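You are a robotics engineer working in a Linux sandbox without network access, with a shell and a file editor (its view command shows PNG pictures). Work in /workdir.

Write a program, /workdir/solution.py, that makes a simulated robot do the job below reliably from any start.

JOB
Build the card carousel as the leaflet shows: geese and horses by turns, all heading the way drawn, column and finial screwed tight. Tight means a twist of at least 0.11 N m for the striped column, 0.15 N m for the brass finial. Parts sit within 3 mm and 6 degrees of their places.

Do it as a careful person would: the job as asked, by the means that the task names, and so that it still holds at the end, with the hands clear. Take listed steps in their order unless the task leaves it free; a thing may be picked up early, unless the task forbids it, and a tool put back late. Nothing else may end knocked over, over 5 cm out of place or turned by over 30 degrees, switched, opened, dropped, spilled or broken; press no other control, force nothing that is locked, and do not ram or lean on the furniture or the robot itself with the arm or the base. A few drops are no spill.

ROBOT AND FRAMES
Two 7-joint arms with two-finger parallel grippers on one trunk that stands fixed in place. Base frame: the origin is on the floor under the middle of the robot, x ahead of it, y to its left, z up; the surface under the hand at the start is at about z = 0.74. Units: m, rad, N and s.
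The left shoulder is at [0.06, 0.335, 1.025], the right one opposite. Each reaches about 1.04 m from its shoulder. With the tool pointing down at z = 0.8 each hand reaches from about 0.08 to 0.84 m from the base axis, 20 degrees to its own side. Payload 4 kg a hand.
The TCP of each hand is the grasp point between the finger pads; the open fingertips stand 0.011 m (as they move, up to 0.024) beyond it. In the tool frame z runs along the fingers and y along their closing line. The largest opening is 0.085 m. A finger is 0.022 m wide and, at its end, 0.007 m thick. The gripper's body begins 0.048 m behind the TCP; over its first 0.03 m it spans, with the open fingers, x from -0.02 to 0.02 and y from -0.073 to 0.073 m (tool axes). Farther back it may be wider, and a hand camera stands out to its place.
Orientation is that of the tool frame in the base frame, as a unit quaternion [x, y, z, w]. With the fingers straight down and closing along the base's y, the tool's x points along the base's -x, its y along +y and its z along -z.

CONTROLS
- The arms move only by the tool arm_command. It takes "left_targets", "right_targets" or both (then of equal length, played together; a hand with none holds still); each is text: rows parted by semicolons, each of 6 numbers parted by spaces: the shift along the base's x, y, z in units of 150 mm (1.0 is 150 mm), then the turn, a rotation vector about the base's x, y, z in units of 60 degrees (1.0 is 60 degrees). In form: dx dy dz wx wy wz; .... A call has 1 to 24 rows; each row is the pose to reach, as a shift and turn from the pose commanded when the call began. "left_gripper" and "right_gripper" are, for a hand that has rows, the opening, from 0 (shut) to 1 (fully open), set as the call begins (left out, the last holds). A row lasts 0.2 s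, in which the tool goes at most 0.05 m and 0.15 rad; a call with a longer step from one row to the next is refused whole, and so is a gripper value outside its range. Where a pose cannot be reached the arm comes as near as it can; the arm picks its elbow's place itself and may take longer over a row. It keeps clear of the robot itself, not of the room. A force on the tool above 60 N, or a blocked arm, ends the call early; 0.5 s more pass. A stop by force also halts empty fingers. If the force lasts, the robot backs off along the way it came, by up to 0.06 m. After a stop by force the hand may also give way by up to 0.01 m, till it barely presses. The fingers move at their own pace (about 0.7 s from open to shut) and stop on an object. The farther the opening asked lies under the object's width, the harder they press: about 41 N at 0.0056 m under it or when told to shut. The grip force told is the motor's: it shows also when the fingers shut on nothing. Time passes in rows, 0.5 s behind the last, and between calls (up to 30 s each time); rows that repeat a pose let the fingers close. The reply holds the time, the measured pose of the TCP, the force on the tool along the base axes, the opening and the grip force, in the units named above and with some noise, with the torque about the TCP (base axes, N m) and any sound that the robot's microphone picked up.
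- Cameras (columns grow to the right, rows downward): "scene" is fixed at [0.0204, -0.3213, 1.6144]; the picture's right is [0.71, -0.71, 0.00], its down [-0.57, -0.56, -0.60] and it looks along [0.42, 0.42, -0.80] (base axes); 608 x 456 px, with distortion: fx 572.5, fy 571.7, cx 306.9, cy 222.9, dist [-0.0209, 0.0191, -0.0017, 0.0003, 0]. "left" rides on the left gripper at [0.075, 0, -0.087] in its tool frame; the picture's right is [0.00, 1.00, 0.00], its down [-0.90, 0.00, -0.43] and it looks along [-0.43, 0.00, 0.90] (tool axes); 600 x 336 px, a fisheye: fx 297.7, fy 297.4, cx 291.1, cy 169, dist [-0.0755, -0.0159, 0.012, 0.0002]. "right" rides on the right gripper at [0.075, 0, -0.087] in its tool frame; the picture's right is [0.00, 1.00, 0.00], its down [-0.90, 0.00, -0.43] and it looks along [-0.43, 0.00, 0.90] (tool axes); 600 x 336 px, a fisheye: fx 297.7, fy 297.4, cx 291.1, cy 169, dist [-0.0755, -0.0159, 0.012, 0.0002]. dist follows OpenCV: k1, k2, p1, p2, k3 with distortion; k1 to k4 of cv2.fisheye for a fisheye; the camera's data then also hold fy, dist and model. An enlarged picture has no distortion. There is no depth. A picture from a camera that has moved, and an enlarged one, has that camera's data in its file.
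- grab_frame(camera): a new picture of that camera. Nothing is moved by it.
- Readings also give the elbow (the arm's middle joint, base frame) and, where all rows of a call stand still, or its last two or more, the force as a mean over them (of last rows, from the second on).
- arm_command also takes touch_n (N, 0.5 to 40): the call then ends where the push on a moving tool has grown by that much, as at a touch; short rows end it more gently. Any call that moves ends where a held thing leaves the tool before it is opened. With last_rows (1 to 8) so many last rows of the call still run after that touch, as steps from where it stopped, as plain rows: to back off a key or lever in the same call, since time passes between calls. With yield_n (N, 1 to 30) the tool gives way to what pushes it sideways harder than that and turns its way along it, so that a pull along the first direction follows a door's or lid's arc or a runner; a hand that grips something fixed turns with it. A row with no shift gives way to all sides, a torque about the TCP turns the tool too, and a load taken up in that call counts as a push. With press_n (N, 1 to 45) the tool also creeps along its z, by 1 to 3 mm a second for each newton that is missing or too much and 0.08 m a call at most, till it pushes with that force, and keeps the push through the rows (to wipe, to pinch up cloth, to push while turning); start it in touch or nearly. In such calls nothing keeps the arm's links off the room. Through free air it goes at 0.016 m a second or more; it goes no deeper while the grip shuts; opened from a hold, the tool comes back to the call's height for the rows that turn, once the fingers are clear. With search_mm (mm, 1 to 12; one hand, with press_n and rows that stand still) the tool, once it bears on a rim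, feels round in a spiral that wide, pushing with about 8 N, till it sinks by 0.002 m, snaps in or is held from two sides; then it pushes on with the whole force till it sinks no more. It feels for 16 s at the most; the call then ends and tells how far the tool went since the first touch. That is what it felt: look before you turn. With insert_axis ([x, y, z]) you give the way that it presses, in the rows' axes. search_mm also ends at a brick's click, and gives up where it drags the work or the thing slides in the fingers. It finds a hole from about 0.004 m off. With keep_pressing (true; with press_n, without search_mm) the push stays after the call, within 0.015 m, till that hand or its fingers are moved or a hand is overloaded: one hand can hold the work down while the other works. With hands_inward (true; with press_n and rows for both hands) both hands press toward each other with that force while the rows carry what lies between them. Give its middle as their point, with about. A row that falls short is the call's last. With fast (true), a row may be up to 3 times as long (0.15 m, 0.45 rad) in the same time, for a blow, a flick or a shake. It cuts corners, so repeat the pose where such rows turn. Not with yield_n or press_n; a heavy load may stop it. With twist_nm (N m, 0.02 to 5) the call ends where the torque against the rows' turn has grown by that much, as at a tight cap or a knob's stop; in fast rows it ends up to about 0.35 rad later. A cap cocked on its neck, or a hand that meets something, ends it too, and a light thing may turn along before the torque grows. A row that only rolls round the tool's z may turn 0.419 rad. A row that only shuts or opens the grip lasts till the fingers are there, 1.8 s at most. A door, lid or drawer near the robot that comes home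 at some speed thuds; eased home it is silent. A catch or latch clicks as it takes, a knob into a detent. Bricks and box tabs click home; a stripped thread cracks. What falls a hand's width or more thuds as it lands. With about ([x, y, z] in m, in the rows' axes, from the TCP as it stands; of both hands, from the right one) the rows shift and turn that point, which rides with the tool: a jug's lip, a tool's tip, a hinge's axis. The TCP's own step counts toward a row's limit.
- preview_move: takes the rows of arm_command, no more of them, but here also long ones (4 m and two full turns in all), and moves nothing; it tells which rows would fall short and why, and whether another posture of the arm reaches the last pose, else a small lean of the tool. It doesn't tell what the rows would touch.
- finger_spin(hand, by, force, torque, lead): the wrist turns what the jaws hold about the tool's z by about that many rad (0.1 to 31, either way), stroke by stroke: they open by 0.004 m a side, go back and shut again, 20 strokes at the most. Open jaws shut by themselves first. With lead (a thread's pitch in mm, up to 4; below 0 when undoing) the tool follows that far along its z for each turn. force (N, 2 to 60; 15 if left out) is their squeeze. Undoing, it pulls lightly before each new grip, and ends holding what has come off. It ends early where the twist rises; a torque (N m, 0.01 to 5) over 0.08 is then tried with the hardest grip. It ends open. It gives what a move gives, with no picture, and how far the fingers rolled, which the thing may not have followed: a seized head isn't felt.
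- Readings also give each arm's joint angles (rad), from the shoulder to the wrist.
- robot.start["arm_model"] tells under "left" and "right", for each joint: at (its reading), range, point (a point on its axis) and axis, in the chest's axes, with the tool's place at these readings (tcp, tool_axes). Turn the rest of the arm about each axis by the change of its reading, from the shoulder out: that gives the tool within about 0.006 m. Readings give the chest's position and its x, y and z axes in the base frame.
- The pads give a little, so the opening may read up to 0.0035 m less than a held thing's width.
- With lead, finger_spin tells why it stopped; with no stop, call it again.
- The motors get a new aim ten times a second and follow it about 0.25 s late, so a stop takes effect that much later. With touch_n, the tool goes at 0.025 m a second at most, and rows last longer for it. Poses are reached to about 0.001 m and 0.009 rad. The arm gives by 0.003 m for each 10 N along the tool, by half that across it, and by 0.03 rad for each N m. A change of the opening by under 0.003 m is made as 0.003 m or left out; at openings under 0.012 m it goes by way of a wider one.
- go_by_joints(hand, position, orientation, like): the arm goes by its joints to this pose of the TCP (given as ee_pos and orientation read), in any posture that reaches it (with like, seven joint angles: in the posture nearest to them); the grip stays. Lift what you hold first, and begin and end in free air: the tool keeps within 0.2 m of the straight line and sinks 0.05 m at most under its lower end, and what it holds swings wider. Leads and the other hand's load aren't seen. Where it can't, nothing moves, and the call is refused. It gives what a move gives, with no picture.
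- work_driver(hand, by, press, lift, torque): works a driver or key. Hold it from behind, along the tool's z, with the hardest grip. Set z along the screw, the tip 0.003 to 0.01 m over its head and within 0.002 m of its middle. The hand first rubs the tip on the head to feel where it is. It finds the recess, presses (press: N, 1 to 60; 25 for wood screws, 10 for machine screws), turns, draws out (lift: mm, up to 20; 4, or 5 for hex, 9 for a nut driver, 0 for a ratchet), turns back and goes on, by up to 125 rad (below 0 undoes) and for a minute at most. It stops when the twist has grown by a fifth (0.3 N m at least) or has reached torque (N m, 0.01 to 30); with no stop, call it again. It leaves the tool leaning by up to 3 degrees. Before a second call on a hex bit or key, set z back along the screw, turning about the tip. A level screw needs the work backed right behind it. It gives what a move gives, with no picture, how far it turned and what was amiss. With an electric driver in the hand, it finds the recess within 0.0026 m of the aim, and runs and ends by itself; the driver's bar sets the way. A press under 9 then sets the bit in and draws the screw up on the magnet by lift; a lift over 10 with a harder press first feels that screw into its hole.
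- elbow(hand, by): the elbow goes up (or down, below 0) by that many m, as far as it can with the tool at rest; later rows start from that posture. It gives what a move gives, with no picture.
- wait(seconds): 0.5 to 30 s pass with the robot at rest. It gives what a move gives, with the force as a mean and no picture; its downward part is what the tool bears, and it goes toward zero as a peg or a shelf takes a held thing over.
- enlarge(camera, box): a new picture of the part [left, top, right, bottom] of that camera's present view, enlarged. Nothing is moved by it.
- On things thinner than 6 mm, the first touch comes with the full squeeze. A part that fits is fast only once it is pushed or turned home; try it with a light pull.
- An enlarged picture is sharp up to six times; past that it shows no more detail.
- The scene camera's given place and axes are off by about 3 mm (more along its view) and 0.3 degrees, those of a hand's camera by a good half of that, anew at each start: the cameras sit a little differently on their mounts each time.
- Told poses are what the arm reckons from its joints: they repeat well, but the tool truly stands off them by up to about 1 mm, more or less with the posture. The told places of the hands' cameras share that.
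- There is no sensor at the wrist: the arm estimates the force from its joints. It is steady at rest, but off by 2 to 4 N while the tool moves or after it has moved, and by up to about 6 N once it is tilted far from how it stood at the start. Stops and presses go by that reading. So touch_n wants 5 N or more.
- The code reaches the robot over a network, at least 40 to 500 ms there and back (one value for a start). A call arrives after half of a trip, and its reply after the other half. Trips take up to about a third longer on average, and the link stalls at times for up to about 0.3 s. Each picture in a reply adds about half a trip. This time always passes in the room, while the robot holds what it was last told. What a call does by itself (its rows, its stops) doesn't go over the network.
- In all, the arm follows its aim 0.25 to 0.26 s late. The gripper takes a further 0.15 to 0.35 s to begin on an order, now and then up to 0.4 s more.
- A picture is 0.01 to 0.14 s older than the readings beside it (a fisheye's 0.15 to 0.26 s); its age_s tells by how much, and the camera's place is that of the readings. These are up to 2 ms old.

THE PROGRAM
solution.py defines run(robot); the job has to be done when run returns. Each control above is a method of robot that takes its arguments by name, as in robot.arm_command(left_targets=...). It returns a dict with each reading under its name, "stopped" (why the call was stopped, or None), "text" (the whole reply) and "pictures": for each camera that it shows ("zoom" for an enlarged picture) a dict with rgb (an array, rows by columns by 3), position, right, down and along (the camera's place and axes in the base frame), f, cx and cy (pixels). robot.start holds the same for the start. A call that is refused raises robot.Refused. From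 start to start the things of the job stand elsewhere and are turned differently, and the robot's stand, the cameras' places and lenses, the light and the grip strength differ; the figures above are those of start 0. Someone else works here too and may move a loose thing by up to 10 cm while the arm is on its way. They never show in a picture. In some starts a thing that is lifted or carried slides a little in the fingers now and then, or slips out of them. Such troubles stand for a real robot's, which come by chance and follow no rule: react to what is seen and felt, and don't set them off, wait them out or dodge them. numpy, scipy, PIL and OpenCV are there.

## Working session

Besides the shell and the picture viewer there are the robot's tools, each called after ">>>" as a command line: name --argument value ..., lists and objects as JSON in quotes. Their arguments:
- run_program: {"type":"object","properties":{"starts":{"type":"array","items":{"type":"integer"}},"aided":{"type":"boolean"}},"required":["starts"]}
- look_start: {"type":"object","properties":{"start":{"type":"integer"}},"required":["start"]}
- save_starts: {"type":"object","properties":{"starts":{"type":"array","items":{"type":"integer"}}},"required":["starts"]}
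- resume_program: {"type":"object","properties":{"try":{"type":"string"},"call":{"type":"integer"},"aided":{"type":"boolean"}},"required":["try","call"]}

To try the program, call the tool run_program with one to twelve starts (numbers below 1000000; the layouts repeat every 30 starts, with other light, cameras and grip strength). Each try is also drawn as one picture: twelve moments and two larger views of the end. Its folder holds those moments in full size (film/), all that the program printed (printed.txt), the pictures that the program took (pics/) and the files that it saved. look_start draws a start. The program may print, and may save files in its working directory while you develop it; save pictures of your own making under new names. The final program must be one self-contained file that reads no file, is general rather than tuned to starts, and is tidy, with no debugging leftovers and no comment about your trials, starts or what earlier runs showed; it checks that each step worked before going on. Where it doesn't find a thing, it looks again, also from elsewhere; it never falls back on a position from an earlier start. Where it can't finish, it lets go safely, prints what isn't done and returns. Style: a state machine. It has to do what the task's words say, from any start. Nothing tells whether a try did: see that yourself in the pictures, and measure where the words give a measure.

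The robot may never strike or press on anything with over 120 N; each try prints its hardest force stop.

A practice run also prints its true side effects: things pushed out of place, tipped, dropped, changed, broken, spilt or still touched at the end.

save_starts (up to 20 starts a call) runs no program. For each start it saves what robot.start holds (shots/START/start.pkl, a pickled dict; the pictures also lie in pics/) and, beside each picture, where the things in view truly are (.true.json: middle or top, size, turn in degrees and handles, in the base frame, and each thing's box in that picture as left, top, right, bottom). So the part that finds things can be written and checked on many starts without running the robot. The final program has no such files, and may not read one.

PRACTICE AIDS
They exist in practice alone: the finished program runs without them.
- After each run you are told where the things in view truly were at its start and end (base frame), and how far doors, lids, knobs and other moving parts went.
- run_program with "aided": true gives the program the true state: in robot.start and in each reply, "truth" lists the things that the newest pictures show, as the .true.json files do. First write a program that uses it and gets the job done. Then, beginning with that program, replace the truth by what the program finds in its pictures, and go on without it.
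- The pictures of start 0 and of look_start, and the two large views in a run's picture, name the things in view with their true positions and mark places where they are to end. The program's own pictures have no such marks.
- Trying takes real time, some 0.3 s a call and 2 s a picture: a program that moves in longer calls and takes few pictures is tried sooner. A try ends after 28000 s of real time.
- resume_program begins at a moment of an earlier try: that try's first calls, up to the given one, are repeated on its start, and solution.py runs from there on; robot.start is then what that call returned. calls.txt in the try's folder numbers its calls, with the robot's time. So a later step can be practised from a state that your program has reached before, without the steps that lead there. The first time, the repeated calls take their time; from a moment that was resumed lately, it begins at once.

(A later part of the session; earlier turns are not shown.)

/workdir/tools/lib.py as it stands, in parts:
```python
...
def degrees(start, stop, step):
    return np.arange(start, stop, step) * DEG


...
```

>>> run_program --starts '[150,151,152,153,154,156]' --aided true

```text
start 150: the program ran to its end; ended at 3271 s after 1589 calls; force stops 0; side effects: cr canopy is still touched; picture: runs/070_start150/film.png
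truly, at the start (base frame, m): carousel base middle [0.456, 0.062, 0.78], turned -90.0 degrees; plastic washer middle [0.291, 0.197, 0.759], turned -90.0 degrees; carousel deck middle [0.277, 0.331, 0.762], turned 176.0 degrees; carousel goose middle [0.43, -0.093, 0.801], turned -90.0 degrees; carousel horse middle [0.43, -0.169, 0.801], turned -90.0 degrees; carousel goose middle [0.51, -0.244, 0.801], turned -90.0 degrees; carousel horse middle [0.51, -0.094, 0.801], turned -90.0 degrees; carousel goose middle [0.51, -0.169, 0.801], turned -90.0 degrees; carousel horse middle [0.43, -0.244, 0.801], turned -90.0 degrees; striped canopy middle [0.483, 0.327, 0.773], turned -90.0 degrees; pennant flag middle [0.32, -0.191, 0.777], turned -90.0 degrees; striped column middle [0.571, 0.156, 0.764], turned 20.0 degrees; brass finial middle [0.369, -0.093, 0.762], turned 41.0 degrees; carousel project board middle [0.401, 0.062, 0.751], turned -90.0 degrees; carousel leaflet middle [0.725, 0.061, 0.873], turned -90.0 degrees
truly, at the end (base frame, m): carousel base middle [0.466, 0.003, 0.78], turned -62.0 degrees; carousel deck middle [0.466, 0.003, 0.786], turned 91.0 degrees; carousel goose middle [0.442, -0.043, 0.824], turned -29.0 degrees; carousel horse middle [0.414, 0.001, 0.824], turned -89.0 degrees; carousel goose middle [0.439, 0.047, 0.824], turned -149.0 degrees; carousel goose middle [0.519, 0.004, 0.824], turned 91.0 degrees; carousel horse middle [0.494, -0.041, 0.824], turned 31.0 degrees; striped canopy middle [0.466, 0.003, 0.896], turned -48.0 degrees; pennant flag middle [0.321, -0.192, 0.777], turned -90.0 degrees; striped column middle [0.466, 0.003, 0.866], turned 29.0 degrees; brass finial middle [0.466, 0.003, 0.937], turned -123.0 degrees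; carousel project board middle [0.401, 0.061, 0.751], turned -90.0 degrees; carousel leaflet middle [0.725, 0.061, 0.873], turned -90.0 degrees; tree layer middle [0.526, -0.515, 0.799], turned -90.0 degrees; battery light bar middle [0.479, -0.515, 0.757], turned -90.0 degrees; scalloped mount middle [0.574, -0.515, 0.799], turned -90.0 degrees

start 151: the program ran to its end; ended at 2701 s after 1557 calls; force stops 0; side effects: none; picture: runs/070_start151/film.png
truly, at the start (base frame, m): carousel base middle [0.547, 0.034, 0.78], turned -92.0 degrees; plastic washer middle [0.386, 0.174, 0.759], turned -92.0 degrees; carousel deck middle [0.394, 0.302, 0.762], turned 109.0 degrees; carousel goose middle [0.517, -0.12, 0.801], turned -92.0 degrees; carousel horse middle [0.515, -0.196, 0.801], turned -92.0 degrees; carousel goose middle [0.592, -0.273, 0.801], turned -92.0 degrees; carousel horse middle [0.597, -0.123, 0.801], turned -92.0 degrees; carousel goose middle [0.595, -0.198, 0.801], turned -92.0 degrees; carousel horse middle [0.512, -0.271, 0.801], turned -92.0 degrees; striped canopy middle [0.582, 0.298, 0.773], turned -92.0 degrees; pennant flag middle [0.404, -0.215, 0.777], turned -92.0 degrees; striped column middle [0.68, 0.137, 0.755], turned -106.0 degrees; brass finial middle [0.386, -0.12, 0.762], turned -114.0 degrees; carousel project board middle [0.492, 0.035, 0.751], turned -92.0 degrees; tree layer middle [0.626, -0.515, 0.799], turned -90.0 degrees; battery light bar middle [0.579, -0.515, 0.757], turned -90.0 degrees
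truly, at the end (base frame, m): carousel base middle [0.532, -0.009, 0.78], turned -83.0 degrees; carousel deck middle [0.532, -0.009, 0.786], turned -103.0 degrees; carousel goose middle [0.497, -0.047, 0.824], turned -43.0 degrees; carousel horse middle [0.548, -0.062, 0.824], turned 17.0 degrees; carousel goose middle [0.582, -0.02, 0.824], turned 77.0 degrees; carousel horse middle [0.481, 0.002, 0.824], turned -103.0 degrees; carousel goose middle [0.517, 0.038, 0.824], turned -163.0 degrees; carousel horse middle [0.567, 0.03, 0.824], turned 137.0 degrees; striped canopy middle [0.531, -0.009, 0.896], turned -96.0 degrees; pennant flag middle [0.404, -0.215, 0.777], turned -92.0 degrees; striped column middle [0.532, -0.009, 0.866], turned 54.0 degrees; brass finial middle [0.532, -0.009, 0.937], turned 76.0 degrees; carousel project board middle [0.492, 0.036, 0.751], turned -92.0 degrees; carousel leaflet middle [0.844, 0.064, 0.873], turned -89.0 degrees; tree layer middle [0.626, -0.515, 0.799], turned -90.0 degrees; battery light bar middle [0.579, -0.515, 0.757], turned -90.0 degrees

start 152: the program ran to its end; ended at 2586 s after 1574 calls; force stops 0; side effects: cr canopy is still touched; picture: runs/070_start152/film.png
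truly, at the start (base frame, m): carousel base middle [0.473, -0.121, 0.78], turned -91.0 degrees; plastic washer middle [0.311, 0.017, 0.759], turned -91.0 degrees; carousel deck middle [0.336, 0.166, 0.762], turned -180.0 degrees; carousel goose middle [0.445, -0.276, 0.801], turned -91.0 degrees; carousel horse middle [0.444, -0.351, 0.801], turned -91.0 degrees; carousel goose middle [0.522, -0.427, 0.801], turned -91.0 degrees; carousel horse middle [0.525, -0.278, 0.801], turned -91.0 degrees; carousel goose middle [0.524, -0.352, 0.801], turned -91.0 degrees; carousel horse middle [0.443, -0.426, 0.801], turned -91.0 degrees; striped canopy middle [0.505, 0.143, 0.773], turned -91.0 degrees; pennant flag middle [0.334, -0.372, 0.777], turned -91.0 degrees; striped column middle [0.588, 0.019, 0.764], turned 12.0 degrees; brass finial middle [0.305, -0.3, 0.762], turned -158.0 degrees; carousel project board middle [0.418, -0.12, 0.751], turned -91.0 degrees; carousel leaflet middle [0.725, -0.13, 0.873], turned -90.0 degrees
truly, at the end (base frame, m): carousel base middle [0.43, -0.126, 0.78], turned -37.0 degrees; carousel deck middle [0.429, -0.126, 0.786], turned 175.0 degrees; striped canopy middle [0.429, -0.126, 0.896], turned -72.0 degrees; pennant flag middle [0.333, -0.372, 0.777], turned -91.0 degrees; brass finial middle [0.429, -0.126, 0.936], turned 118.0 degrees; carousel project board middle [0.418, -0.12, 0.751], turned -91.0 degrees; carousel leaflet middle [0.725, -0.13, 0.873], turned -90.0 degrees

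start 153: the program ran to its end; ended at 2618 s after 1478 calls; force stops 0; side effects: none; picture: runs/070_start153/film.png
truly, at the start (base frame, m): carousel base middle [0.461, 0.021, 0.78], turned -91.0 degrees; plastic washer middle [0.298, 0.159, 0.759], turned -91.0 degrees; carousel deck middle [0.297, 0.313, 0.762], turned -25.0 degrees; carousel goose middle [0.433, -0.133, 0.801], turned -91.0 degrees; carousel horse middle [0.432, -0.209, 0.801], turned -91.0 degrees; carousel goose middle [0.51, -0.285, 0.801], turned -91.0 degrees; carousel horse middle [0.513, -0.135, 0.801], turned -91.0 degrees; carousel goose middle [0.512, -0.21, 0.801], turned -91.0 degrees; carousel horse middle [0.43, -0.284, 0.801], turned -91.0 degrees; striped canopy middle [0.492, 0.286, 0.773], turned -91.0 degrees; pennant flag middle [0.321, -0.229, 0.777], turned -91.0 degrees; striped column middle [0.627, 0.179, 0.755], turned 6.0 degrees; brass finial middle [0.264, -0.11, 0.762], turned -123.0 degrees; carousel project board middle [0.406, 0.022, 0.751], turned -91.0 degrees; carousel leaflet middle [0.743, 0.096, 0.873], turned -88.0 degrees; tree layer middle [0.526, -0.565, 0.799], turned -90.0 degrees
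truly, at the end (base frame, m): carousel base middle [0.464, 0.02, 0.78], turned -124.0 degrees; carousel deck middle [0.465, 0.02, 0.786], turned -48.0 degrees; carousel goose middle [0.501, 0.053, 0.824], turned 132.0 degrees; carousel horse middle [0.511, 0.006, 0.824], turned 72.0 degrees; carousel goose middle [0.418, 0.035, 0.824], turned -108.0 degrees; carousel horse middle [0.424, -0.017, 0.824], turned -48.0 degrees; carousel goose middle [0.477, -0.033, 0.824], turned 12.0 degrees; carousel horse middle [0.454, 0.071, 0.824], turned -168.0 degrees; striped canopy middle [0.464, 0.02, 0.896], turned -98.0 degrees; pennant flag middle [0.322, -0.23, 0.777], turned -91.0 degrees; striped column middle [0.464, 0.02, 0.866], turned -110.0 degrees; brass finial middle [0.464, 0.02, 0.937], turned -61.0 degrees; carousel project board middle [0.406, 0.022, 0.751], turned -91.0 degrees; tree layer middle [0.526, -0.565, 0.799], turned -90.0 degrees; carousel leaflet middle [0.743, 0.096, 0.873], turned -88.0 degrees; battery light bar middle [0.479, -0.565, 0.757], turned -90.0 degrees

start 154: the program ran to its end; ended at 2889 s after 1555 calls; force stops 0; side effects: none; picture: runs/070_start154/film.png
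truly, at the start (base frame, m): carousel base middle [0.461, -0.117, 0.78], turned -89.0 degrees; plastic washer middle [0.294, 0.015, 0.759], turned -89.0 degrees; carousel deck middle [0.322, 0.136, 0.762], turned -89.0 degrees; carousel goose middle [0.439, -0.272, 0.801], turned -89.0 degrees; carousel horse middle [0.441, -0.347, 0.801], turned -89.0 degrees; carousel goose middle [0.522, -0.421, 0.801], turned -89.0 degrees; carousel horse middle [0.519, -0.271, 0.801], turned -89.0 degrees; carousel goose middle [0.521, -0.346, 0.801], turned -89.0 degrees; carousel horse middle [0.442, -0.422, 0.801], turned -89.0 degrees; striped canopy middle [0.483, 0.149, 0.773], turned -89.0 degrees; pennant flag middle [0.331, -0.372, 0.777], turned -89.0 degrees; striped column middle [0.602, 0.048, 0.756], turned 10.0 degrees; brass finial middle [0.388, -0.226, 0.762], turned 82.0 degrees; carousel project board middle [0.406, -0.118, 0.751], turned -89.0 degrees; carousel leaflet middle [0.731, -0.112, 0.873], turned -89.0 degrees; tree layer middle [0.526, -0.665, 0.799], turned -90.0 degrees
truly, at the end (base frame, m): carousel base middle [0.461, -0.115, 0.78], turned -127.0 degrees; carousel deck middle [0.461, -0.115, 0.786], turned -139.0 degrees; carousel goose middle [0.41, -0.125, 0.824], turned -79.0 degrees; carousel horse middle [0.429, -0.078, 0.824], turned -139.0 degrees; carousel goose middle [0.497, -0.157, 0.824], turned 41.0 degrees; carousel horse middle [0.512, -0.105, 0.824], turned 101.0 degrees; carousel goose middle [0.477, -0.069, 0.824], turned 161.0 degrees; carousel horse middle [0.444, -0.164, 0.824], turned -19.0 degrees; striped canopy middle [0.461, -0.116, 0.896], turned 102.0 degrees; pennant flag middle [0.331, -0.373, 0.777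], turned -89.0 degrees; striped column middle [0.461, -0.115, 0.865], turned 122.0 degrees; brass finial middle [0.461, -0.115, 0.937], turned 47.0 degrees; carousel project board middle [0.406, -0.118, 0.751], turned -89.0 degrees; carousel leaflet middle [0.731, -0.112, 0.873], turned -89.0 degrees

start 156: the program ran to its end; ended at 1434 s after 1006 calls; force stops 0; side effects: cr horse0 is still touched; picture: runs/070_start156/film.png
truly, at the start (base frame, m): carousel base middle [0.466, -0.059, 0.78], turned -91.0 degrees; plastic washer middle [0.303, 0.079, 0.759], turned -91.0 degrees; carousel deck middle [0.31, 0.235, 0.762], turned -55.0 degrees; carousel goose middle [0.438, -0.214, 0.801], turned -91.0 degrees; carousel horse middle [0.436, -0.289, 0.801], turned -91.0 degrees; carousel goose middle [0.515, -0.365, 0.801], turned -91.0 degrees; carousel horse middle [0.518, -0.215, 0.801], turned -91.0 degrees; carousel goose middle [0.516, -0.29, 0.801], turned -91.0 degrees; carousel horse middle [0.435, -0.364, 0.801], turned -91.0 degrees; striped canopy middle [0.51, 0.233, 0.773], turned 177.0 degrees; pennant flag middle [0.326, -0.309, 0.777], turned -91.0 degrees; striped column middle [0.594, -0.007, 0.757], turned 69.0 degrees; brass finial middle [0.396, -0.218, 0.762], turned 142.0 degrees; carousel leaflet middle [0.73, -0.03, 0.873], turned -86.0 degrees; scalloped mount middle [0.574, -0.615, 0.799], turned -90.0 degrees; tree layer middle [0.526, -0.615, 0.799], turned -90.0 degrees
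truly, at the end (base frame, m): carousel base middle [0.466, -0.059, 0.78], turned -102.0 degrees; carousel deck middle [0.466, -0.058, 0.786], turned 31.0 degrees; carousel goose middle [0.49, -0.015, 0.824], turned 151.0 degrees; carousel horse middle [0.534, 0.091, 0.777], turned 149.0 degrees; carousel goose middle [0.493, -0.103, 0.824], turned 31.0 degrees; carousel horse middle [0.441, -0.104, 0.824], turned -28.0 degrees; carousel goose middle [0.414, -0.06, 0.824], turned -89.0 degrees; carousel horse middle [0.518, -0.057, 0.824], turned 91.0 degrees; striped canopy middle [0.445, 0.229, 0.773], turned 176.0 degrees; pennant flag middle [0.326, -0.31, 0.777], turned -91.0 degrees; striped column middle [0.466, -0.059, 0.865], turned 22.0 degrees; brass finial middle [0.396, -0.218, 0.762], turned 142.0 degrees; carousel leaflet middle [0.73, -0.03, 0.873], turned -86.0 degrees; carousel project board middle [0.411, -0.058, 0.751], turned -91.0 degrees; tree layer middle [0.526, -0.615, 0.799], turned -90.0 degrees; battery light bar middle [0.479, -0.615, 0.757], turned -90.0 degrees
MOUNT: the right arm did not get through: stopped in row 7 (right hand): the held thing left the tool; the commanded pose is now the measured one
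STRAIGHTEN: the carousel is not where it was seen
STRAIGHTEN: the carousel is not where it was seen
FIND: the horse is not in sight
MOUNT: the left arm did not get through: stopped in row 3 (left hand): the held thing left the tool; the commanded pose is now the measured one
RELAY: the horse is not seen in the fingers
RELAY: the horse is not seen in the fingers
```

```bash
cd /workdir; cat > tools/jolt2.py <<'E'
import json,glob,sys,numpy as np,collections
stat=collections.defaultdict(lambda:[0,0,0])
for f in sorted(glob.glob('runs/%s_*/jolt.jsonl'%sys.argv[1])):
    R=[json.loads(l) for l in open(f)]; last=None; ev=[]
    for r in R:
        if not r['deck']: continue
        c,dy=np.array(r['deck'][0][0]),r['deck'][0][1]
        T={round((np.degrees(np.arctan2(p[1]-c[1],p[0]-c[0]))-dy-(R[0]['deck'][0][1]*0))/60-0.5+0.5)%6:t for p,y,t in r['goose']+r['horse']}
        if last:
            d=[(last[k],T[k]) for k in T if k in last and last[k]!=T[k]]
            s=sum(abs(a-b) for a,b in d if b>a or a-b>1)
            key=(r['v'] if r['w']=='ENGAGE' or r['v']=='mid' else '',r['w']); stat[key][0]+=1; stat[key][1]+=s>0; stat[key][2]+=len([1 for a,b in d if b>a])>1 or any(b>5 for a,b in d)
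            if s>0: ev.append('%d %s %s %.1f %s'%(r['c'],r['v'],r['w'],np.linalg.norm(r['off']),' '.join('%d>%d'%x for x in d)))
        last={**(last or {}),**T}
    print(f[5:17],len(R),len(ev),' | '.join(ev)[:1500]); 
for k,v in sorted(stat.items()): print(k,v)
E
python tools/jolt2.py 070
```

```text
070_start150 548 91 0 regrip close1 2.0 0>1 | 0 regrip undo 2.0 0>4 1>0 0>1 | 2 spin undo 1.0 4>0 | 2 spin lower 1.0 0>1 | 8 spin ENGAGE 2.0 0>3 0>3 | 8 spin close1 2.0 3>4 | 9 regrip close 2.5 3>1 0>1 4>1 | 9 regrip lower 2.5 0>4 | 11 spin ENGAGE 2.5 4>0 | 12 regrip close 2.5 0>4 | 12 regrip ENGAGE 2.5 0>4 | 12 regrip open 2.5 4>0 | 13 held lower 2.5 4>2 | 13 held close1 2.5 2>3 | 13 held undo 2.5 3>0 | 17 spin lift 0.0 0>1 | 21 regrip undo 2.0 0>3 | 21 regrip lift 2.0 3>4 | 21 regrip lower 2.0 4>1 | 23 spin close1 2.5 0>1 | 24 regrip close1 0.0 0>1 0>1 | 25 held lower 2.5 1>0 0>1 0>1 0>1 | 27 regrip close1 2.5 0>1 0>5 0>1 0>1 | 27 regrip undo 2.5 0>5 1>2 0>1 5>1 1>5 | 27 regrip lift 2.5 1>0 1>5 5>0 2>0 | 29 spin lower 2.0 0>4 4>0 | 30 regrip ENGAGE 2.0 0>4 4>0 0>4 | 31 held close0 0.0 4>0 | 31 held lower 0.0 4>0 | 32 spin lift 0.0 3>4 | 33 regrip close1 1.0 4>1 | 38 spin lower 1.0 0>1 0>4 | 39 regrip close 2.0 0>1 | 39 regrip ENGAGE 2.0 4>0 1>4 | 39 regrip open 2.0 0>1 | 42 regrip undo 1.0 4>0 0>4 | 45 regrip undo 1.0 0>4 | 45 regrip lift 1.0 4>0 | 45 regrip lower 1.0 4>0 0>1 | 51 regrip undo 2.5 0>4 | 51 regrip lift 2.5 4>0 | 51 regrip open1 2.5 0>4 | 52 held lift 2.0 4>0 | 52 held ENGAGE 2.0 0>4 | 52 held close1 2.0 0>1 4>0 | 52 held undo 2.0 1>0 0>1 | 53 spin close1 0.0 0>4 | 53 spin lift 0.0 0>4 4>1 0>4 | 53 spin lower 0.0 4>1 1>4 | 99 mid in 0.0 4>0 0>4 | 100 mid close 2.5 0>1 0>1 0>1 4>1 0>1 | 100 mid down 2.5 1>0 1>4 1>0 1>0 | 101 mid down 2.0 0>5 0>1 4>5 0>1 4>1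 | 101 mid open 2.0 5>0 
070_start151 548 132 0 regrip close 2.0 0>1 0>1 | 3 regrip lower 2.0 0>1 | 4 held close1 0.0 0>1 | 5 spin lift 0.0 0>1 | 9 regrip ENGAGE 2.0 0>1 | 9 regrip undo 2.0 0>4 | 9 regrip lift 2.0 0>4 4>0 | 10 held lift 1.0 0>4 0>4 | 10 held close1 1.0 4>0 | 11 spin ENGAGE 2.5 4>0 | 11 spin undo 2.5 0>4 4>0 | 11 spin lift 2.5 4>0 | 11 spin lower 2.5 0>4 | 11 spin open1 2.5 4>0 | 12 regrip ENGAGE 2.0 0>4 | 12 regrip close1 2.0 0>5 0>1 0>2 4>2 0>1 | 12 regrip undo 2.0 2>3 2>1 | 12 regrip lift 2.0 3>4 | 13 held close0 0.0 4>1 0>1 | 13 held lift 0.0 4>5 1>0 | 13 held lower 0.0 1>0 0>4 | 13 held ENGAGE 0.0 5>0 | 14 spin close1 0.0 0>4 4>0 | 15 regrip close1 0.0 0>4 | 15 regrip undo 0.0 0>4 0>4 4>0 | 16 held lower 2.5 4>2 | 16 held ENGAGE 2.5 2>0 | 16 held close1 2.5 4>0 0>1 0>3 | 16 held undo 2.5 4>1 1>0 | 17 spin open 1.0 0>1 | 17 spin lift 1.0 3>0 | 18 regrip close1 1.0 0>1 0>1 | 18 regrip undo 1.0 0>1 1>3 1>4 0>4 0>1 | 18 regrip lift 1.0 1>5 3>1 4>5 | 18 regrip lower 1.0 5>4 1>4 4>3 5>1 1>0 | 18 regrip open1 1.0 3>4 1>0 | 19 held close0 0.0 0>4 4>5 0>1 | 19 held lift 0.0 4>5 | 19 held lower 0.0 5>4 5>3 1>0 | 19 held ENGAGE 0.0 4>5 4>5 3>5 4>3 0>1 | 19 held open 0.0 5>4 5>4 5>4 3>4 | 19 held close1 0.0 4>6 4>5 4>5 4>2 1>4 | 19 held undo 0.0 6>4 4>5 0>1 | 19 held lift 0.0 2>5 5>1 | 19 held lower 0.0 4>3 1>5 | 19 held open1 0.0 1>4 5>4 5>4 5>0 | 20 spin ENGAGE 2.5 5>4 4>0 | 20 spin close1 2.5 3>5 4>1 0>1 | 20 spin undo 2.5 5>0 1>4 | 20 spin lift 2.5 0>1 | 20 spin lower 2.5 0>4 1>0 1>0 | 20 spin open1 2.5 4>0 
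070_start152 548 108 3 regrip ENGAGE 2.0 0>1 0>1 | 3 regrip close1 2.0 1>0 0>1 | 4 held open 2.5 0>1 | 8 spin open 1.0 0>1 | 11 spin open 2.0 0>1 | 12 regrip close 2.0 0>1 0>1 0>1 | 12 regrip open 2.0 0>1 1>0 | 12 regrip close1 2.0 1>0 0>1 | 13 held close1 0.0 0>1 | 21 regrip undo 0.0 0>1 0>1 | 22 held close1 0.0 0>1 0>1 0>1 | 22 held undo 0.0 0>1 1>3 | 22 held lift 0.0 1>0 3>4 1>0 | 22 held lower 0.0 0>1 | 24 regrip close1 1.0 0>1 0>2 4>5 0>1 0>3 | 24 regrip undo 1.0 1>0 2>0 5>4 1>0 3>4 | 24 regrip lower 1.0 0>1 4>1 4>1 | 33 regrip close 2.5 0>1 | 39 regrip close 2.5 0>1 0>1 | 41 spin close1 1.0 0>1 | 48 regrip open 2.0 0>1 | 49 held undo 2.5 0>1 0>4 0>1 0>3 | 49 held lift 2.5 1>0 0>3 1>0 | 49 held lower 2.5 3>4 | 49 held open1 2.5 3>0 | 50 spin close1 2.5 4>1 | 50 spin undo 2.5 0>1 1>0 | 50 spin lift 2.5 1>4 | 50 spin lower 2.5 0>1 | 51 regrip close 2.5 0>3 0>1 0>5 | 51 regrip ENGAGE 2.5 3>5 | 51 regrip close1 2.5 5>2 | 51 regrip undo 2.5 4>5 1>4 4>5 2>4 | 51 regrip lower 2.5 5>4 5>4 3>4 0>4 | 51 regrip open1 2.5 4>3 4>3 3>4 | 52 held close0 1.0 3>4 3>4 | 52 held lower 1.0 4>0 | 52 held close1 1.0 4>0 | 53 spin close1 0.0 0>1 | 53 spin undo 0.0 4>5 0>1 | 53 spin lower 0.0 1>0 5>4 4>0 | 53 spin open1 0.0 1>0 4>0 | 99 mid in 0.0 0>4 | 100 mid open 1.0 4>0 | 101 mid close 2.0 0>5 0>5 4>5 4>1 | 101 mid up 2.0 0>4 4>0 | 101 mid open1 2.0 0>4 | 102 mid close 0.0 4>1 4>1 | 102 mid down 0.0 1>3 1>3 0>4 0>1 | 102 mid open 0.0 3>4 3>4 | 102 mid close1 0.0 1>4 4>0 | 102 mid up 0.0 0>4 4>3 | 103 mid close 
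070_start153 548 115 1 held undo 2.5 0>3 | 1 held lower 2.5 3>4 | 2 spin close1 1.0 4>0 | 2 spin undo 1.0 0>1 | 12 regrip close 2.5 0>1 0>1 0>1 0>1 | 18 regrip close 2.5 0>3 0>1 | 18 regrip ENGAGE 2.5 3>4 1>2 | 18 regrip open 2.5 2>4 | 18 regrip close1 2.5 0>5 0>5 4>1 0>1 0>1 | 18 regrip undo 2.5 5>1 1>0 1>4 1>0 | 18 regrip lift 2.5 4>0 4>3 | 18 regrip lower 2.5 1>0 3>4 | 20 spin lift 1.0 0>1 | 20 spin lower 1.0 0>1 4>0 | 21 regrip undo 0.0 1>0 5>0 | 22 held undo 2.5 0>3 0>2 0>1 0>1 0>4 | 22 held lift 2.5 2>0 1>0 1>0 | 23 spin ENGAGE 0.0 3>4 | 23 spin close1 0.0 4>1 0>1 0>1 | 23 spin undo 0.0 1>0 4>2 1>0 1>4 | 23 spin lift 0.0 2>3 | 24 regrip close 2.0 0>1 0>2 4>5 | 24 regrip ENGAGE 2.0 5>1 2>3 1>0 0>4 3>4 | 24 regrip close1 2.0 1>3 3>4 0>1 4>5 | 24 regrip undo 2.0 3>5 4>5 0>1 | 24 regrip lift 2.0 4>5 | 26 spin lift 1.0 0>1 0>1 | 26 spin lower 1.0 4>1 4>0 4>2 | 28 held lower 1.0 4>0 0>2 | 28 held ENGAGE 1.0 2>3 | 28 held lower 1.0 3>0 0>3 | 29 spin ENGAGE 1.0 3>0 0>4 | 29 spin close1 1.0 4>0 | 32 spin ENGAGE 2.5 0>1 0>1 0>1 0>4 | 33 regrip lower 2.5 4>1 | 34 held close1 0.0 0>1 0>1 | 36 regrip close 2.5 0>1 | 36 regrip ENGAGE 2.5 0>1 1>0 | 39 regrip close 2.0 0>1 0>1 | 39 regrip ENGAGE 2.0 0>1 1>0 | 39 regrip open 2.0 1>0 0>1 | 39 regrip close1 2.0 1>3 0>1 0>1 0>2 | 39 regrip undo 2.0 3>1 0>3 2>0 | 39 regrip lower 2.0 3>4 1>0 0>4 | 40 held lower 1.0 4>0 | 40 held ENGAGE 1.0 4>0 | 40 held close1 1.0 0>1 0>5 0>1 0>2 0>1 | 40 held undo 1.0 1>5 2>4 1>3 0>1 5>1 | 40 held lift 1.0 1>5 | 40 held lower 1
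070_start154 548 165 2 spin ENGAGE 2.0 0>2 0>1 0>1 | 2 spin open 2.0 1>0 1>2 | 2 spin close1 2.0 0>1 | 2 spin undo 2.0 0>4 1>4 0>1 2>3 0>5 | 2 spin lower 2.0 4>3 2>4 1>0 3>4 5>4 4>1 | 3 regrip close 0.0 3>4 | 3 regrip close1 0.0 4>1 0>4 0>1 | 3 regrip undo 0.0 1>4 | 3 regrip lower 0.0 4>1 | 4 held lift 0.0 4>0 | 4 held lower 0.0 4>2 4>3 4>1 | 4 held ENGAGE 0.0 2>0 1>0 | 4 held close1 0.0 1>0 0>1 0>1 | 5 spin ENGAGE 2.0 0>4 0>1 0>1 | 5 spin open 2.0 0>1 1>0 1>0 | 5 spin undo 2.0 0>1 3>4 0>1 0>3 0>1 4>1 | 5 spin lift 2.0 3>4 4>3 | 5 spin lower 2.0 4>3 3>4 1>0 1>0 1>0 | 5 spin open1 2.0 1>0 3>4 | 6 regrip close 2.0 4>5 0>3 0>1 0>3 0>1 | 6 regrip ENGAGE 2.0 1>4 3>0 1>0 5>4 | 6 regrip close1 2.0 0>1 0>4 3>4 | 6 regrip undo 2.0 4>5 1>5 4>1 4>5 4>3 | 6 regrip lift 2.0 3>4 | 6 regrip lower 2.0 5>4 5>3 5>4 | 7 held close0 0.0 1>0 4>5 | 7 held lift 0.0 0>1 4>5 | 7 held lower 0.0 4>5 3>4 | 7 held close1 0.0 4>6 5>6 4>6 | 7 held undo 0.0 6>4 6>4 6>5 | 7 held lift 0.0 4>3 0>4 5>4 | 8 spin close1 2.0 3>4 4>5 4>5 2>1 | 9 regrip close 2.5 0>1 4>5 4>5 | 9 regrip open 2.5 5>1 | 9 regrip close1 2.5 1>4 1>5 | 9 regrip lower 2.5 4>0 4>3 4>2 | 9 regrip open1 2.5 2>0 | 10 held close1 2.5 0>2 0>2 4>1 | 10 held undo 2.5 1>4 2>4 2>4 | 10 held lift 2.5 4>5 | 10 held lower 2.5 4>1 5>4 4>1 | 11 spin ENGAGE 2.5 0>4 | 11 spin close1 2.5 3>4 | 11 spin lower 2.5 4>1 | 11 spin open1 2.5 4>0 4>0 | 12 regrip close1 0.0 0>4 4>5 0>1 1>2 | 12 regrip undo 0.0 5>4 2>4 1>0 | 16 held lower 2.0 1>4 | 17 spin ENGAGE 2.5 4>0 0>4 4>0 4>0 | 18
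('', 'close') [90, 25, 15]
('', 'close0') [90, 7, 2]
('', 'close1') [270, 66, 30]
('', 'lift') [360, 48, 8]
('', 'lower') [360, 62, 7]
('', 'open') [270, 21, 2]
('', 'open1') [270, 12, 0]
('', 'undo') [270, 64, 28]
('held', 'ENGAGE') [90, 9, 1]
('mid', 'close') [80, 45, 30]
('mid', 'close1') [80, 35, 18]
('mid', 'down') [80, 56, 41]
('mid', 'in') [5, 2, 0]
('mid', 'open') [80, 47, 14]
('mid', 'open1') [80, 25, 6]
('mid', 'up') [80, 45, 29]
('regrip', 'ENGAGE') [90, 16, 5]
('spin', 'ENGAGE') [90, 26, 6]
```

```bash
cd /workdir && python - <<'E'
import json,glob,numpy as np
for f in sorted(glob.glob('runs/070_*/jolt.jsonl')):
    R=[json.loads(l) for l in open(f)]; m=0; out=[]
    for r in R:
        t=max([t for p,y,t in r['goose']+r['horse']]+[0])
        if t>max(m,5) : m=t; out.append((r['c'],r['v'],r['w'],np.linalg.norm(r['off']).round(1),t,r['base'] and r['base'][0][2]))
    print(f[5:17],'w',R[1]['wd'],out, 'heard',[(r['c'],r['w'],r['heard']) for r in R if r['heard']][:5])
R=[json.loads(l) for l in open('runs/070_start153/jolt.jsonl')]
for r in R[:32]: print(r['c'],r['v'],r['w'],r['off'][:2],r['p'],r['yaw'],np.round(r['F']).tolist(),r['base'],r['finial'],r['canopy'])
E
```

```text
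070_start150 w 23.5 [(104, 'mid', 'down', np.float64(2.5), 7, 3), (105, 'mid', 'down', np.float64(2.5), 8, 4), (106, 'mid', 'down', np.float64(0.0), 12, 8), (106, 'mid', 'up', np.float64(0.0), 18, 9), (107, 'mid', 'up', np.float64(2.5), 21, 17)] heard []
070_start151 w 24.0 [(19, 'held', 'close1', np.float64(0.0), 6, 2), (108, 'mid', 'down', np.float64(2.0), 8, 4), (108, 'mid', 'open', np.float64(2.0), 10, 0), (110, 'mid', 'down', np.float64(2.5), 17, 13), (110, 'mid', 'open', np.float64(2.5), 18, 14), (110, 'mid', 'up', np.float64(2.5), 19, 15)] heard []
070_start152 w 23.6 [(104, 'mid', 'down', np.float64(2.0), 7, 3), (106, 'mid', 'down', np.float64(2.5), 8, 4), (107, 'mid', 'up', np.float64(2.5), 9, 5), (108, 'mid', 'down', np.float64(2.5), 11, 7), (108, 'mid', 'open1', np.float64(2.5), 12, 8), (109, 'mid', 'up', np.float64(2.5), 13, 9), (109, 'mid', 'open1', np.float64(2.5), 14, 10)] heard []
070_start153 w 23.5 [(107, 'mid', 'down', np.float64(2.5), 6, 2)] heard []
070_start154 w 23.5 [(7, 'held', 'close1', np.float64(0.0), 6, 2), (105, 'mid', 'down', np.float64(0.0), 7, 3), (105, 'mid', 'up', np.float64(0.0), 10, 6)] heard []
-1  begin [0.0, 0.0] [462.4, 21.3, 949.5] -181 [-0.0, -1.0, 1.0] [[[0.463, 0.022, 0.78], -107.0, 0]] [[[0.463, 0.022, 0.937], -169.0, 0]] [[[0.463, 0.022, 0.896], -107.0, 0]]
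0 regrip close [-1.92, -0.55] [461.3, 21.3, 949.6] -181 [-0.0, 0.0, 0.0] [[[0.463, 0.022, 0.78], -107.0, 0]] [[[0.463, 0.021, 0.937], -169.0, 0]] [[[0.463, 0.021, 0.896], -107.0, 0]]
0 regrip ENGAGE [-1.92, -0.55] [461.8, 22.2, 949.4] -221 [0.0, 2.0, 5.0] [[[0.463, 0.021, 0.78], -107.0, 0]] [[[0.463, 0.021, 0.937], 151.0, 0]] [[[0.463, 0.021, 0.896], -107.0, 0]]
0 regrip open [-1.92, -0.55] [461.9, 22.3, 949.4] -221 [0.0, -1.0, -0.0] [[[0.463, 0.021, 0.78], -107.0, 0]] [[[0.463, 0.021, 0.937], 151.0, 0]] [[[0.463, 0.021, 0.896], -107.0, 0]]
0 regrip close1 [-1.92, -0.55] [462.7, 21.0, 947.2] -221 [1.0, 0.0, -0.0] [[[0.463, 0.021, 0.78], -107.0, 0]] [[[0.463, 0.021, 0.937], 151.0, 0]] [[[0.462, 0.021, 0.896], -107.0, 0]]
0 regrip undo [-1.92, -0.55] [462.2, 20.9, 947.3] -156 [1.0, -1.0, 1.0] [[[0.463, 0.021, 0.78], -107.0, 0]] [[[0.462, 0.021, 0.937], -144.0, 0]] [[[0.462, 0.021, 0.896], -107.0, 0]]
0 regrip lift [-1.92, -0.55] [462.1, 21.2, 949.6] -156 [-0.0, -2.0, -0.0] [[[0.463, 0.021, 0.78], -107.0, 0]] [[[0.462, 0.021, 0.939], -144.0, 0]] [[[0.462, 0.021, 0.896], -107.0, 0]]
0 regrip lower [-1.92, -0.55] [462.3, 20.8, 947.2] -156 [-1.0, -2.0, 2.0] [[[0.463, 0.021, 0.78], -107.0, 0]] [[[0.462, 0.021, 0.937], -144.0, 0]] [[[0.462, 0.021, 0.896], -107.0, 0]]
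0 regrip open1 [-1.92, -0.55] [462.4, 20.8, 947.2] -156 [-1.0, -2.0, 1.0] [[[0.463, 0.021, 0.78], -107.0, 0]] [[[0.462, 0.021, 0.937], -144.0, 0]] [[[0.462, 0.021, 0.896], -107.0, 0]]
1 held close0 [1.92, 1.61] [462.4, 21.6, 949.3] -181 [-1.0, -1.0, -1.0] [[[0.463, 0.021, 0.78], -107.0, 0]] [[[0.463, 0.022, 0.937], -145.0, 0]] [[[0.462, 0.021, 0.896], -107.0, 0]]
1 held lift [1.92, 1.61] [462.2, 21.8, 952.6] -161 [1.0, -1.0, -1.0] [[[0.463, 0.021, 0.78], -107.0, 0]] [[[0.462, 0.022, 0.94], -125.0, 0]] [[[0.462, 0.021, 0.896], -107.0, 0]]
1 held lower [1.92, 1.61] [462.8, 21.5, 949.5] -161 [-1.0, -2.0, 1.0] [[[0.463, 0.021, 0.78], -107.0, 0]] [[[0.463, 0.022, 0.937], -125.0, 0]] [[[0.462, 0.021, 0.896], -107.0, 0]]
1 held ENGAGE [1.92, 1.61] [462.9, 21.6, 949.4] -201 [-3.0, -2.0, 4.0] [[[0.463, 0.022, 0.781], -107.0, 0]] [[[0.463, 0.022, 0.937], -165.0, 0]] [[[0.463, 0.022, 0.896], -107.0, 0]]
1 held open [1.92, 1.61] [462.7, 21.6, 949.3] -201 [0.0, -1.0, -0.0] [[[0.463, 0.022, 0.78], -107.0, 0]] [[[0.463, 0.022, 0.937], -165.0, 0]] [[[0.463, 0.022, 0.896], -107.0, 0]]
1 held close1 [1.92, 1.61] [462.6, 22.0, 947.8] -221 [-0.0, -0.0, -0.0] [[[0.463, 0.022, 0.781], -107.0, 0]] [[[0.463, 0.022, 0.937], -165.0, 0]] [[[0.463, 0.022, 0.896], -107.0, 0]]
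1 held undo [1.92, 1.61] [463.2, 21.6, 948.1] -156 [-2.0, -2.0, 1.0] [[[0.463, 0.021, 0.781], -107.0, 0]] [[[0.464, 0.022, 0.937], -100.0, 1]] [[[0.463, 0.022, 0.896], -107.0, 0]]
1 held lift [1.92, 1.61] [463.2, 21.8, 950.2] -156 [-1.0, -3.0, -1.0] [[[0.463, 0.021, 0.781], -107.0, 0]] [[[0.464, 0.022, 0.94], -100.0, 1]] [[[0.463, 0.022, 0.896], -107.0, 0]]
1 held lower [1.92, 1.61] [463.2, 21.8, 947.7] -156 [-2.0, -3.0, 6.0] [[[0.463, 0.022, 0.78], -107.0, 0]] [[[0.464, 0.022, 0.937], -100.0, 0]] [[[0.463, 0.022, 0.896], -107.0, 0]]
1 held open1 [1.92, 1.61] [463.2, 21.9, 947.7] -156 [-1.0, -1.0, -0.0] [[[0.463, 0.022, 0.78], -107.0, 0]] [[[0.463, 0.022, 0.937], -100.0, 0]] [[[0.463, 0.022, 0.896], -107.0, 0]]
2 spin ENGAGE [-0.74, 0.67] [462.0, 22.6, 949.3] -221 [-0.0, 1.0, 1.0] [[[0.463, 0.022, 0.78], -107.0, 0]] [[[0.463, 0.022, 0.937], -140.0, 0]] [[[0.463, 0.022, 0.896], -107.0, 0]]
2 spin open [-0.74, 0.67] [462.0, 22.5, 949.3] -221 [-0.0, 1.0, 1.0] [[[0.463, 0.022, 0.78], -107.0, 0]] [[[0.463, 0.022, 0.937], -140.0, 0]] [[[0.463, 0.022, 0.896], -107.0, 0]]
2 spin close1 [-0.74, 0.67] [462.8, 22.0, 949.4] -221 [0.0, 1.0, 1.0] [[[0.463, 0.022, 0.78], -107.0, 0]] [[[0.463, 0.021, 0.937], -140.0, 0]] [[[0.463, 0.022, 0.896], -107.0, 0]]
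2 spin undo [-0.74, 0.67] [462.7, 21.7, 949.6] -156 [1.0, -2.0, 0.0] [[[0.463, 0.022, 0.78], -107.0, 0]] [[[0.463, 0.022, 0.937], -75.0, 0]] [[[0.463, 0.022, 0.896], -107.0, 0]]
2 spin lift [-0.74, 0.67] [462.5, 21.9, 952.0] -156 [-1.0, -1.0, -1.0] [[[0.463, 0.022, 0.78], -107.0, 0]] [[[0.463, 0.022, 0.94], -75.0, 0]] [[[0.463, 0.022, 0.896], -107.0, 0]]
2 spin lower [-0.74, 0.67] [462.9, 21.5, 949.4] -156 [-1.0, -1.0, 1.0] [[[0.463, 0.022, 0.78], -107.0, 0]] [[[0.463, 0.022, 0.937], -75.0, 0]] [[[0.463, 0.022, 0.896], -107.0, 0]]
2 spin open1 [-0.74, 0.67] [462.9, 21.5, 949.4] -156 [-1.0, -1.0, 1.0] [[[0.463, 0.022, 0.78], -107.0, 0]] [[[0.464, 0.022, 0.937], -75.0, 0]] [[[0.463, 0.022, 0.896], -107.0, 0]]
3 regrip close [2.38, -0.77] [465.1, 20.9, 949.8] -181 [-3.0, -0.0, -0.0] [[[0.463, 0.022, 0.78], -107.0, 0]] [[[0.463, 0.021, 0.937], -77.0, 0]] [[[0.463, 0.022, 0.896], -107.0, 0]]
3 regrip ENGAGE [2.38, -0.77] [464.7, 20.4, 949.7] -221 [-2.0, -1.0, 4.0] [[[0.463, 0.022, 0.78], -107.0, 0]] [[[0.463, 0.022, 0.937], -117.0, 0]] [[[0.463, 0.022, 0.896], -107.0, 0]]
3 regrip open [2.38, -0.77] [464.8, 20.3, 949.7] -221 [-2.0, -1.0, 0.0] [[[0.463, 0.022, 0.78], -107.0, 0]] [[[0.463, 0.022, 0.937], -117.0, 0]] [[[0.463, 0.022, 0.896], -107.0, 0]]
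3 regrip close1 [2.38, -0.77] [462.7, 22.0, 947.1] -221 [-2.0, -1.0, -0.0] [[[0.463, 0.022, 0.78], -107.0, 0]] [[[0.463, 0.022, 0.937], -117.0, 0]] [[[0.463, 0.022, 0.896], -107.0, 0]]
3 regrip undo [2.38, -0.77] [462.5, 21.8, 947.2] -156 [-0.0, -4.0, 0.0] [[[0.463, 0.022, 0.781], -107.0, 0]] [[[0.463, 0.022, 0.937], -52.0, 0]] [[[0.463, 0.022, 0.896], -107.0, 0]]
3 regrip lift [2.38, -0.77] [463.0, 23.0, 949.7] -156 [-1.0, -4.0, -1.0] [[[0.463, 0.022, 0.781], -107.0, 0]] [[[0.463, 0.023, 0.94], -53.0, 0]] [[[0.463, 0.023, 0.896], -107.0, 0]]
```

```bash
cd /workdir && sed -n '/== SCREW finial/,/== CHECK finial/p' runs/069_start147/log.txt | cut -c1-200 | sed -n 5,9p; grep -n "^11\(6[4-9]\|7[0-5]\)\|^18[23][0-9]" runs/069_start147/calls.txt | cut -c1-260 | tail -22; ls runs/069_start147/pics | wc -l;  ls runs/069_start147/pics | tail -3
```

```text
[1174 3685s]       l {'press_n': 4.0, 'twist_nm': 0.35} p [507.8  14.6 948.4] F [-0.4 -1.4  4.6] Tz 0.00 w 23.5 g 39   [('l base', -113.0), ('column', -60.0), ('finial', 41.0)]
[1175 3689s]       l {'left_gripper': 0.4235294117647059} p [507.7  14.6 948.4] F [0.  0.4 0.9] Tz -0.02 w 36.5 g 0   [('l base', -113.0), ('column', -60.0), ('finial', 41.0)]
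[1178 3696s]       l {'left_gripper': 0.0} p [509.   16.5 949.7] F [-2.5  0.4 -0.6] Tz -0.01 w 23.5 g 39   [('l base', -113.0), ('column', -60.0), ('finial', 41.0)]
[1179 3716s]       l {'press_n': 4.0, 'twist_nm': 0.35} p [508.2  15.4 949. ] F [-1.2 -1.2  4. ] Tz 0.00 w 23.5 g 39   [('l base', -113.0), ('column', -60.0), ('finial', -146.0)]
[1180 3721s]       l {'left_gripper': 0.4235294117647059} p [508.1  15.2 948.9] F [0.4 0.3 0.8] Tz -0.01 w 35.5 g 0   [('l base', -113.0), ('column', -60.0), ('finial', -146.0)]
1174:1174 2318.9 s preview_move
1175:1175 2319.3 s preview_move
1820:1820 3394.8 s preview_move
1821:1821 3396.2 s arm_command
1822:1822 3396.6 s enlarge
1823:1823 3397.4 s grab_frame
1824:1824 3399.4 s arm_command
1825:1825 3399.7 s grab_frame
1826:1826 3401.6 s arm_command
1827:1827 3402.0 s grab_frame
1828:1828 3404.8 s arm_command
1829:1829 3406.8 s arm_command
1830:1830 3408.2 s arm_command
1831:1831 3410.0 s arm_command
1832:1832 3410.4 s preview_move
1833:1833 3410.8 s preview_move
1834:1834 3414.0 s arm_command
1835:1835 3414.3 s enlarge
1836:1836 3415.8 s arm_command
1837:1837 3418.3 s arm_command
1838:1838 3419.8 s arm_command
1839:1839 3426.4 s arm_command
786
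991_zoom.png
996_zoom.json
996_zoom.png
```

```bash
cd /workdir && for d in runs/04[3-9]_* runs/05[0-9]_* runs/06[5-9]_* runs/070_*; do n=$(grep -c "left the tool;" $d/printed.txt 2>/dev/null); echo -n "${d#runs/}:$n "; done; echo; cat runs/049_start74/printed.txt runs/051_start99/printed.txt | cut -c1-120
```

```text
043_start49:0 043_start50:0 043_start51:0 043_start52:0 043_start53:0 044_start52:3 045_start49:0 046_start54:0 046_start55:0 046_start56:0 046_start57:0 046_start58:0 046_start59:0 047_start54:0 048_start54:0 049_start62:2 049_start63:0 049_start64:1 049_start68:0 049_start74:1 049_start88:0 050_start63:0 050_start68:0 050_start73:0 050_start89:0 051_start90:0 051_start91:1 051_start95:3 051_start96:0 051_start97:0 051_start99:0 052_start99:0 053_start99:0 054_start99:0 055_start99:0 056_start99:0 057_start99:0 058_start99:0 059_start99:0 065_start130:1 065_start131:0 065_start132:0 065_start133:0 065_start137:0 065_start138:0 066_start139:0 066_start140:0 066_start141:0 066_start142:0 066_start143:0 066_start144:1 067_start144:0 068_start132:0 069_start125:0 069_start129:1 069_start145:0 069_start146:1 069_start147:2 069_start174:0 070_start150:0 070_start151:0 070_start152:0 070_start153:0 070_start154:0 070_start156:2 
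MOUNT: the right arm did not get through: stopped in row 16 (right hand): the held thing left the tool; the commanded po
MOUNT: the carousel is not where it was seen
FIND: the goose is not in sight
FIND: the goose is not in sight
FIND: the goose is not in sight
FIND: the horse is not in sight
The carousel is built.
The carousel is built.
```

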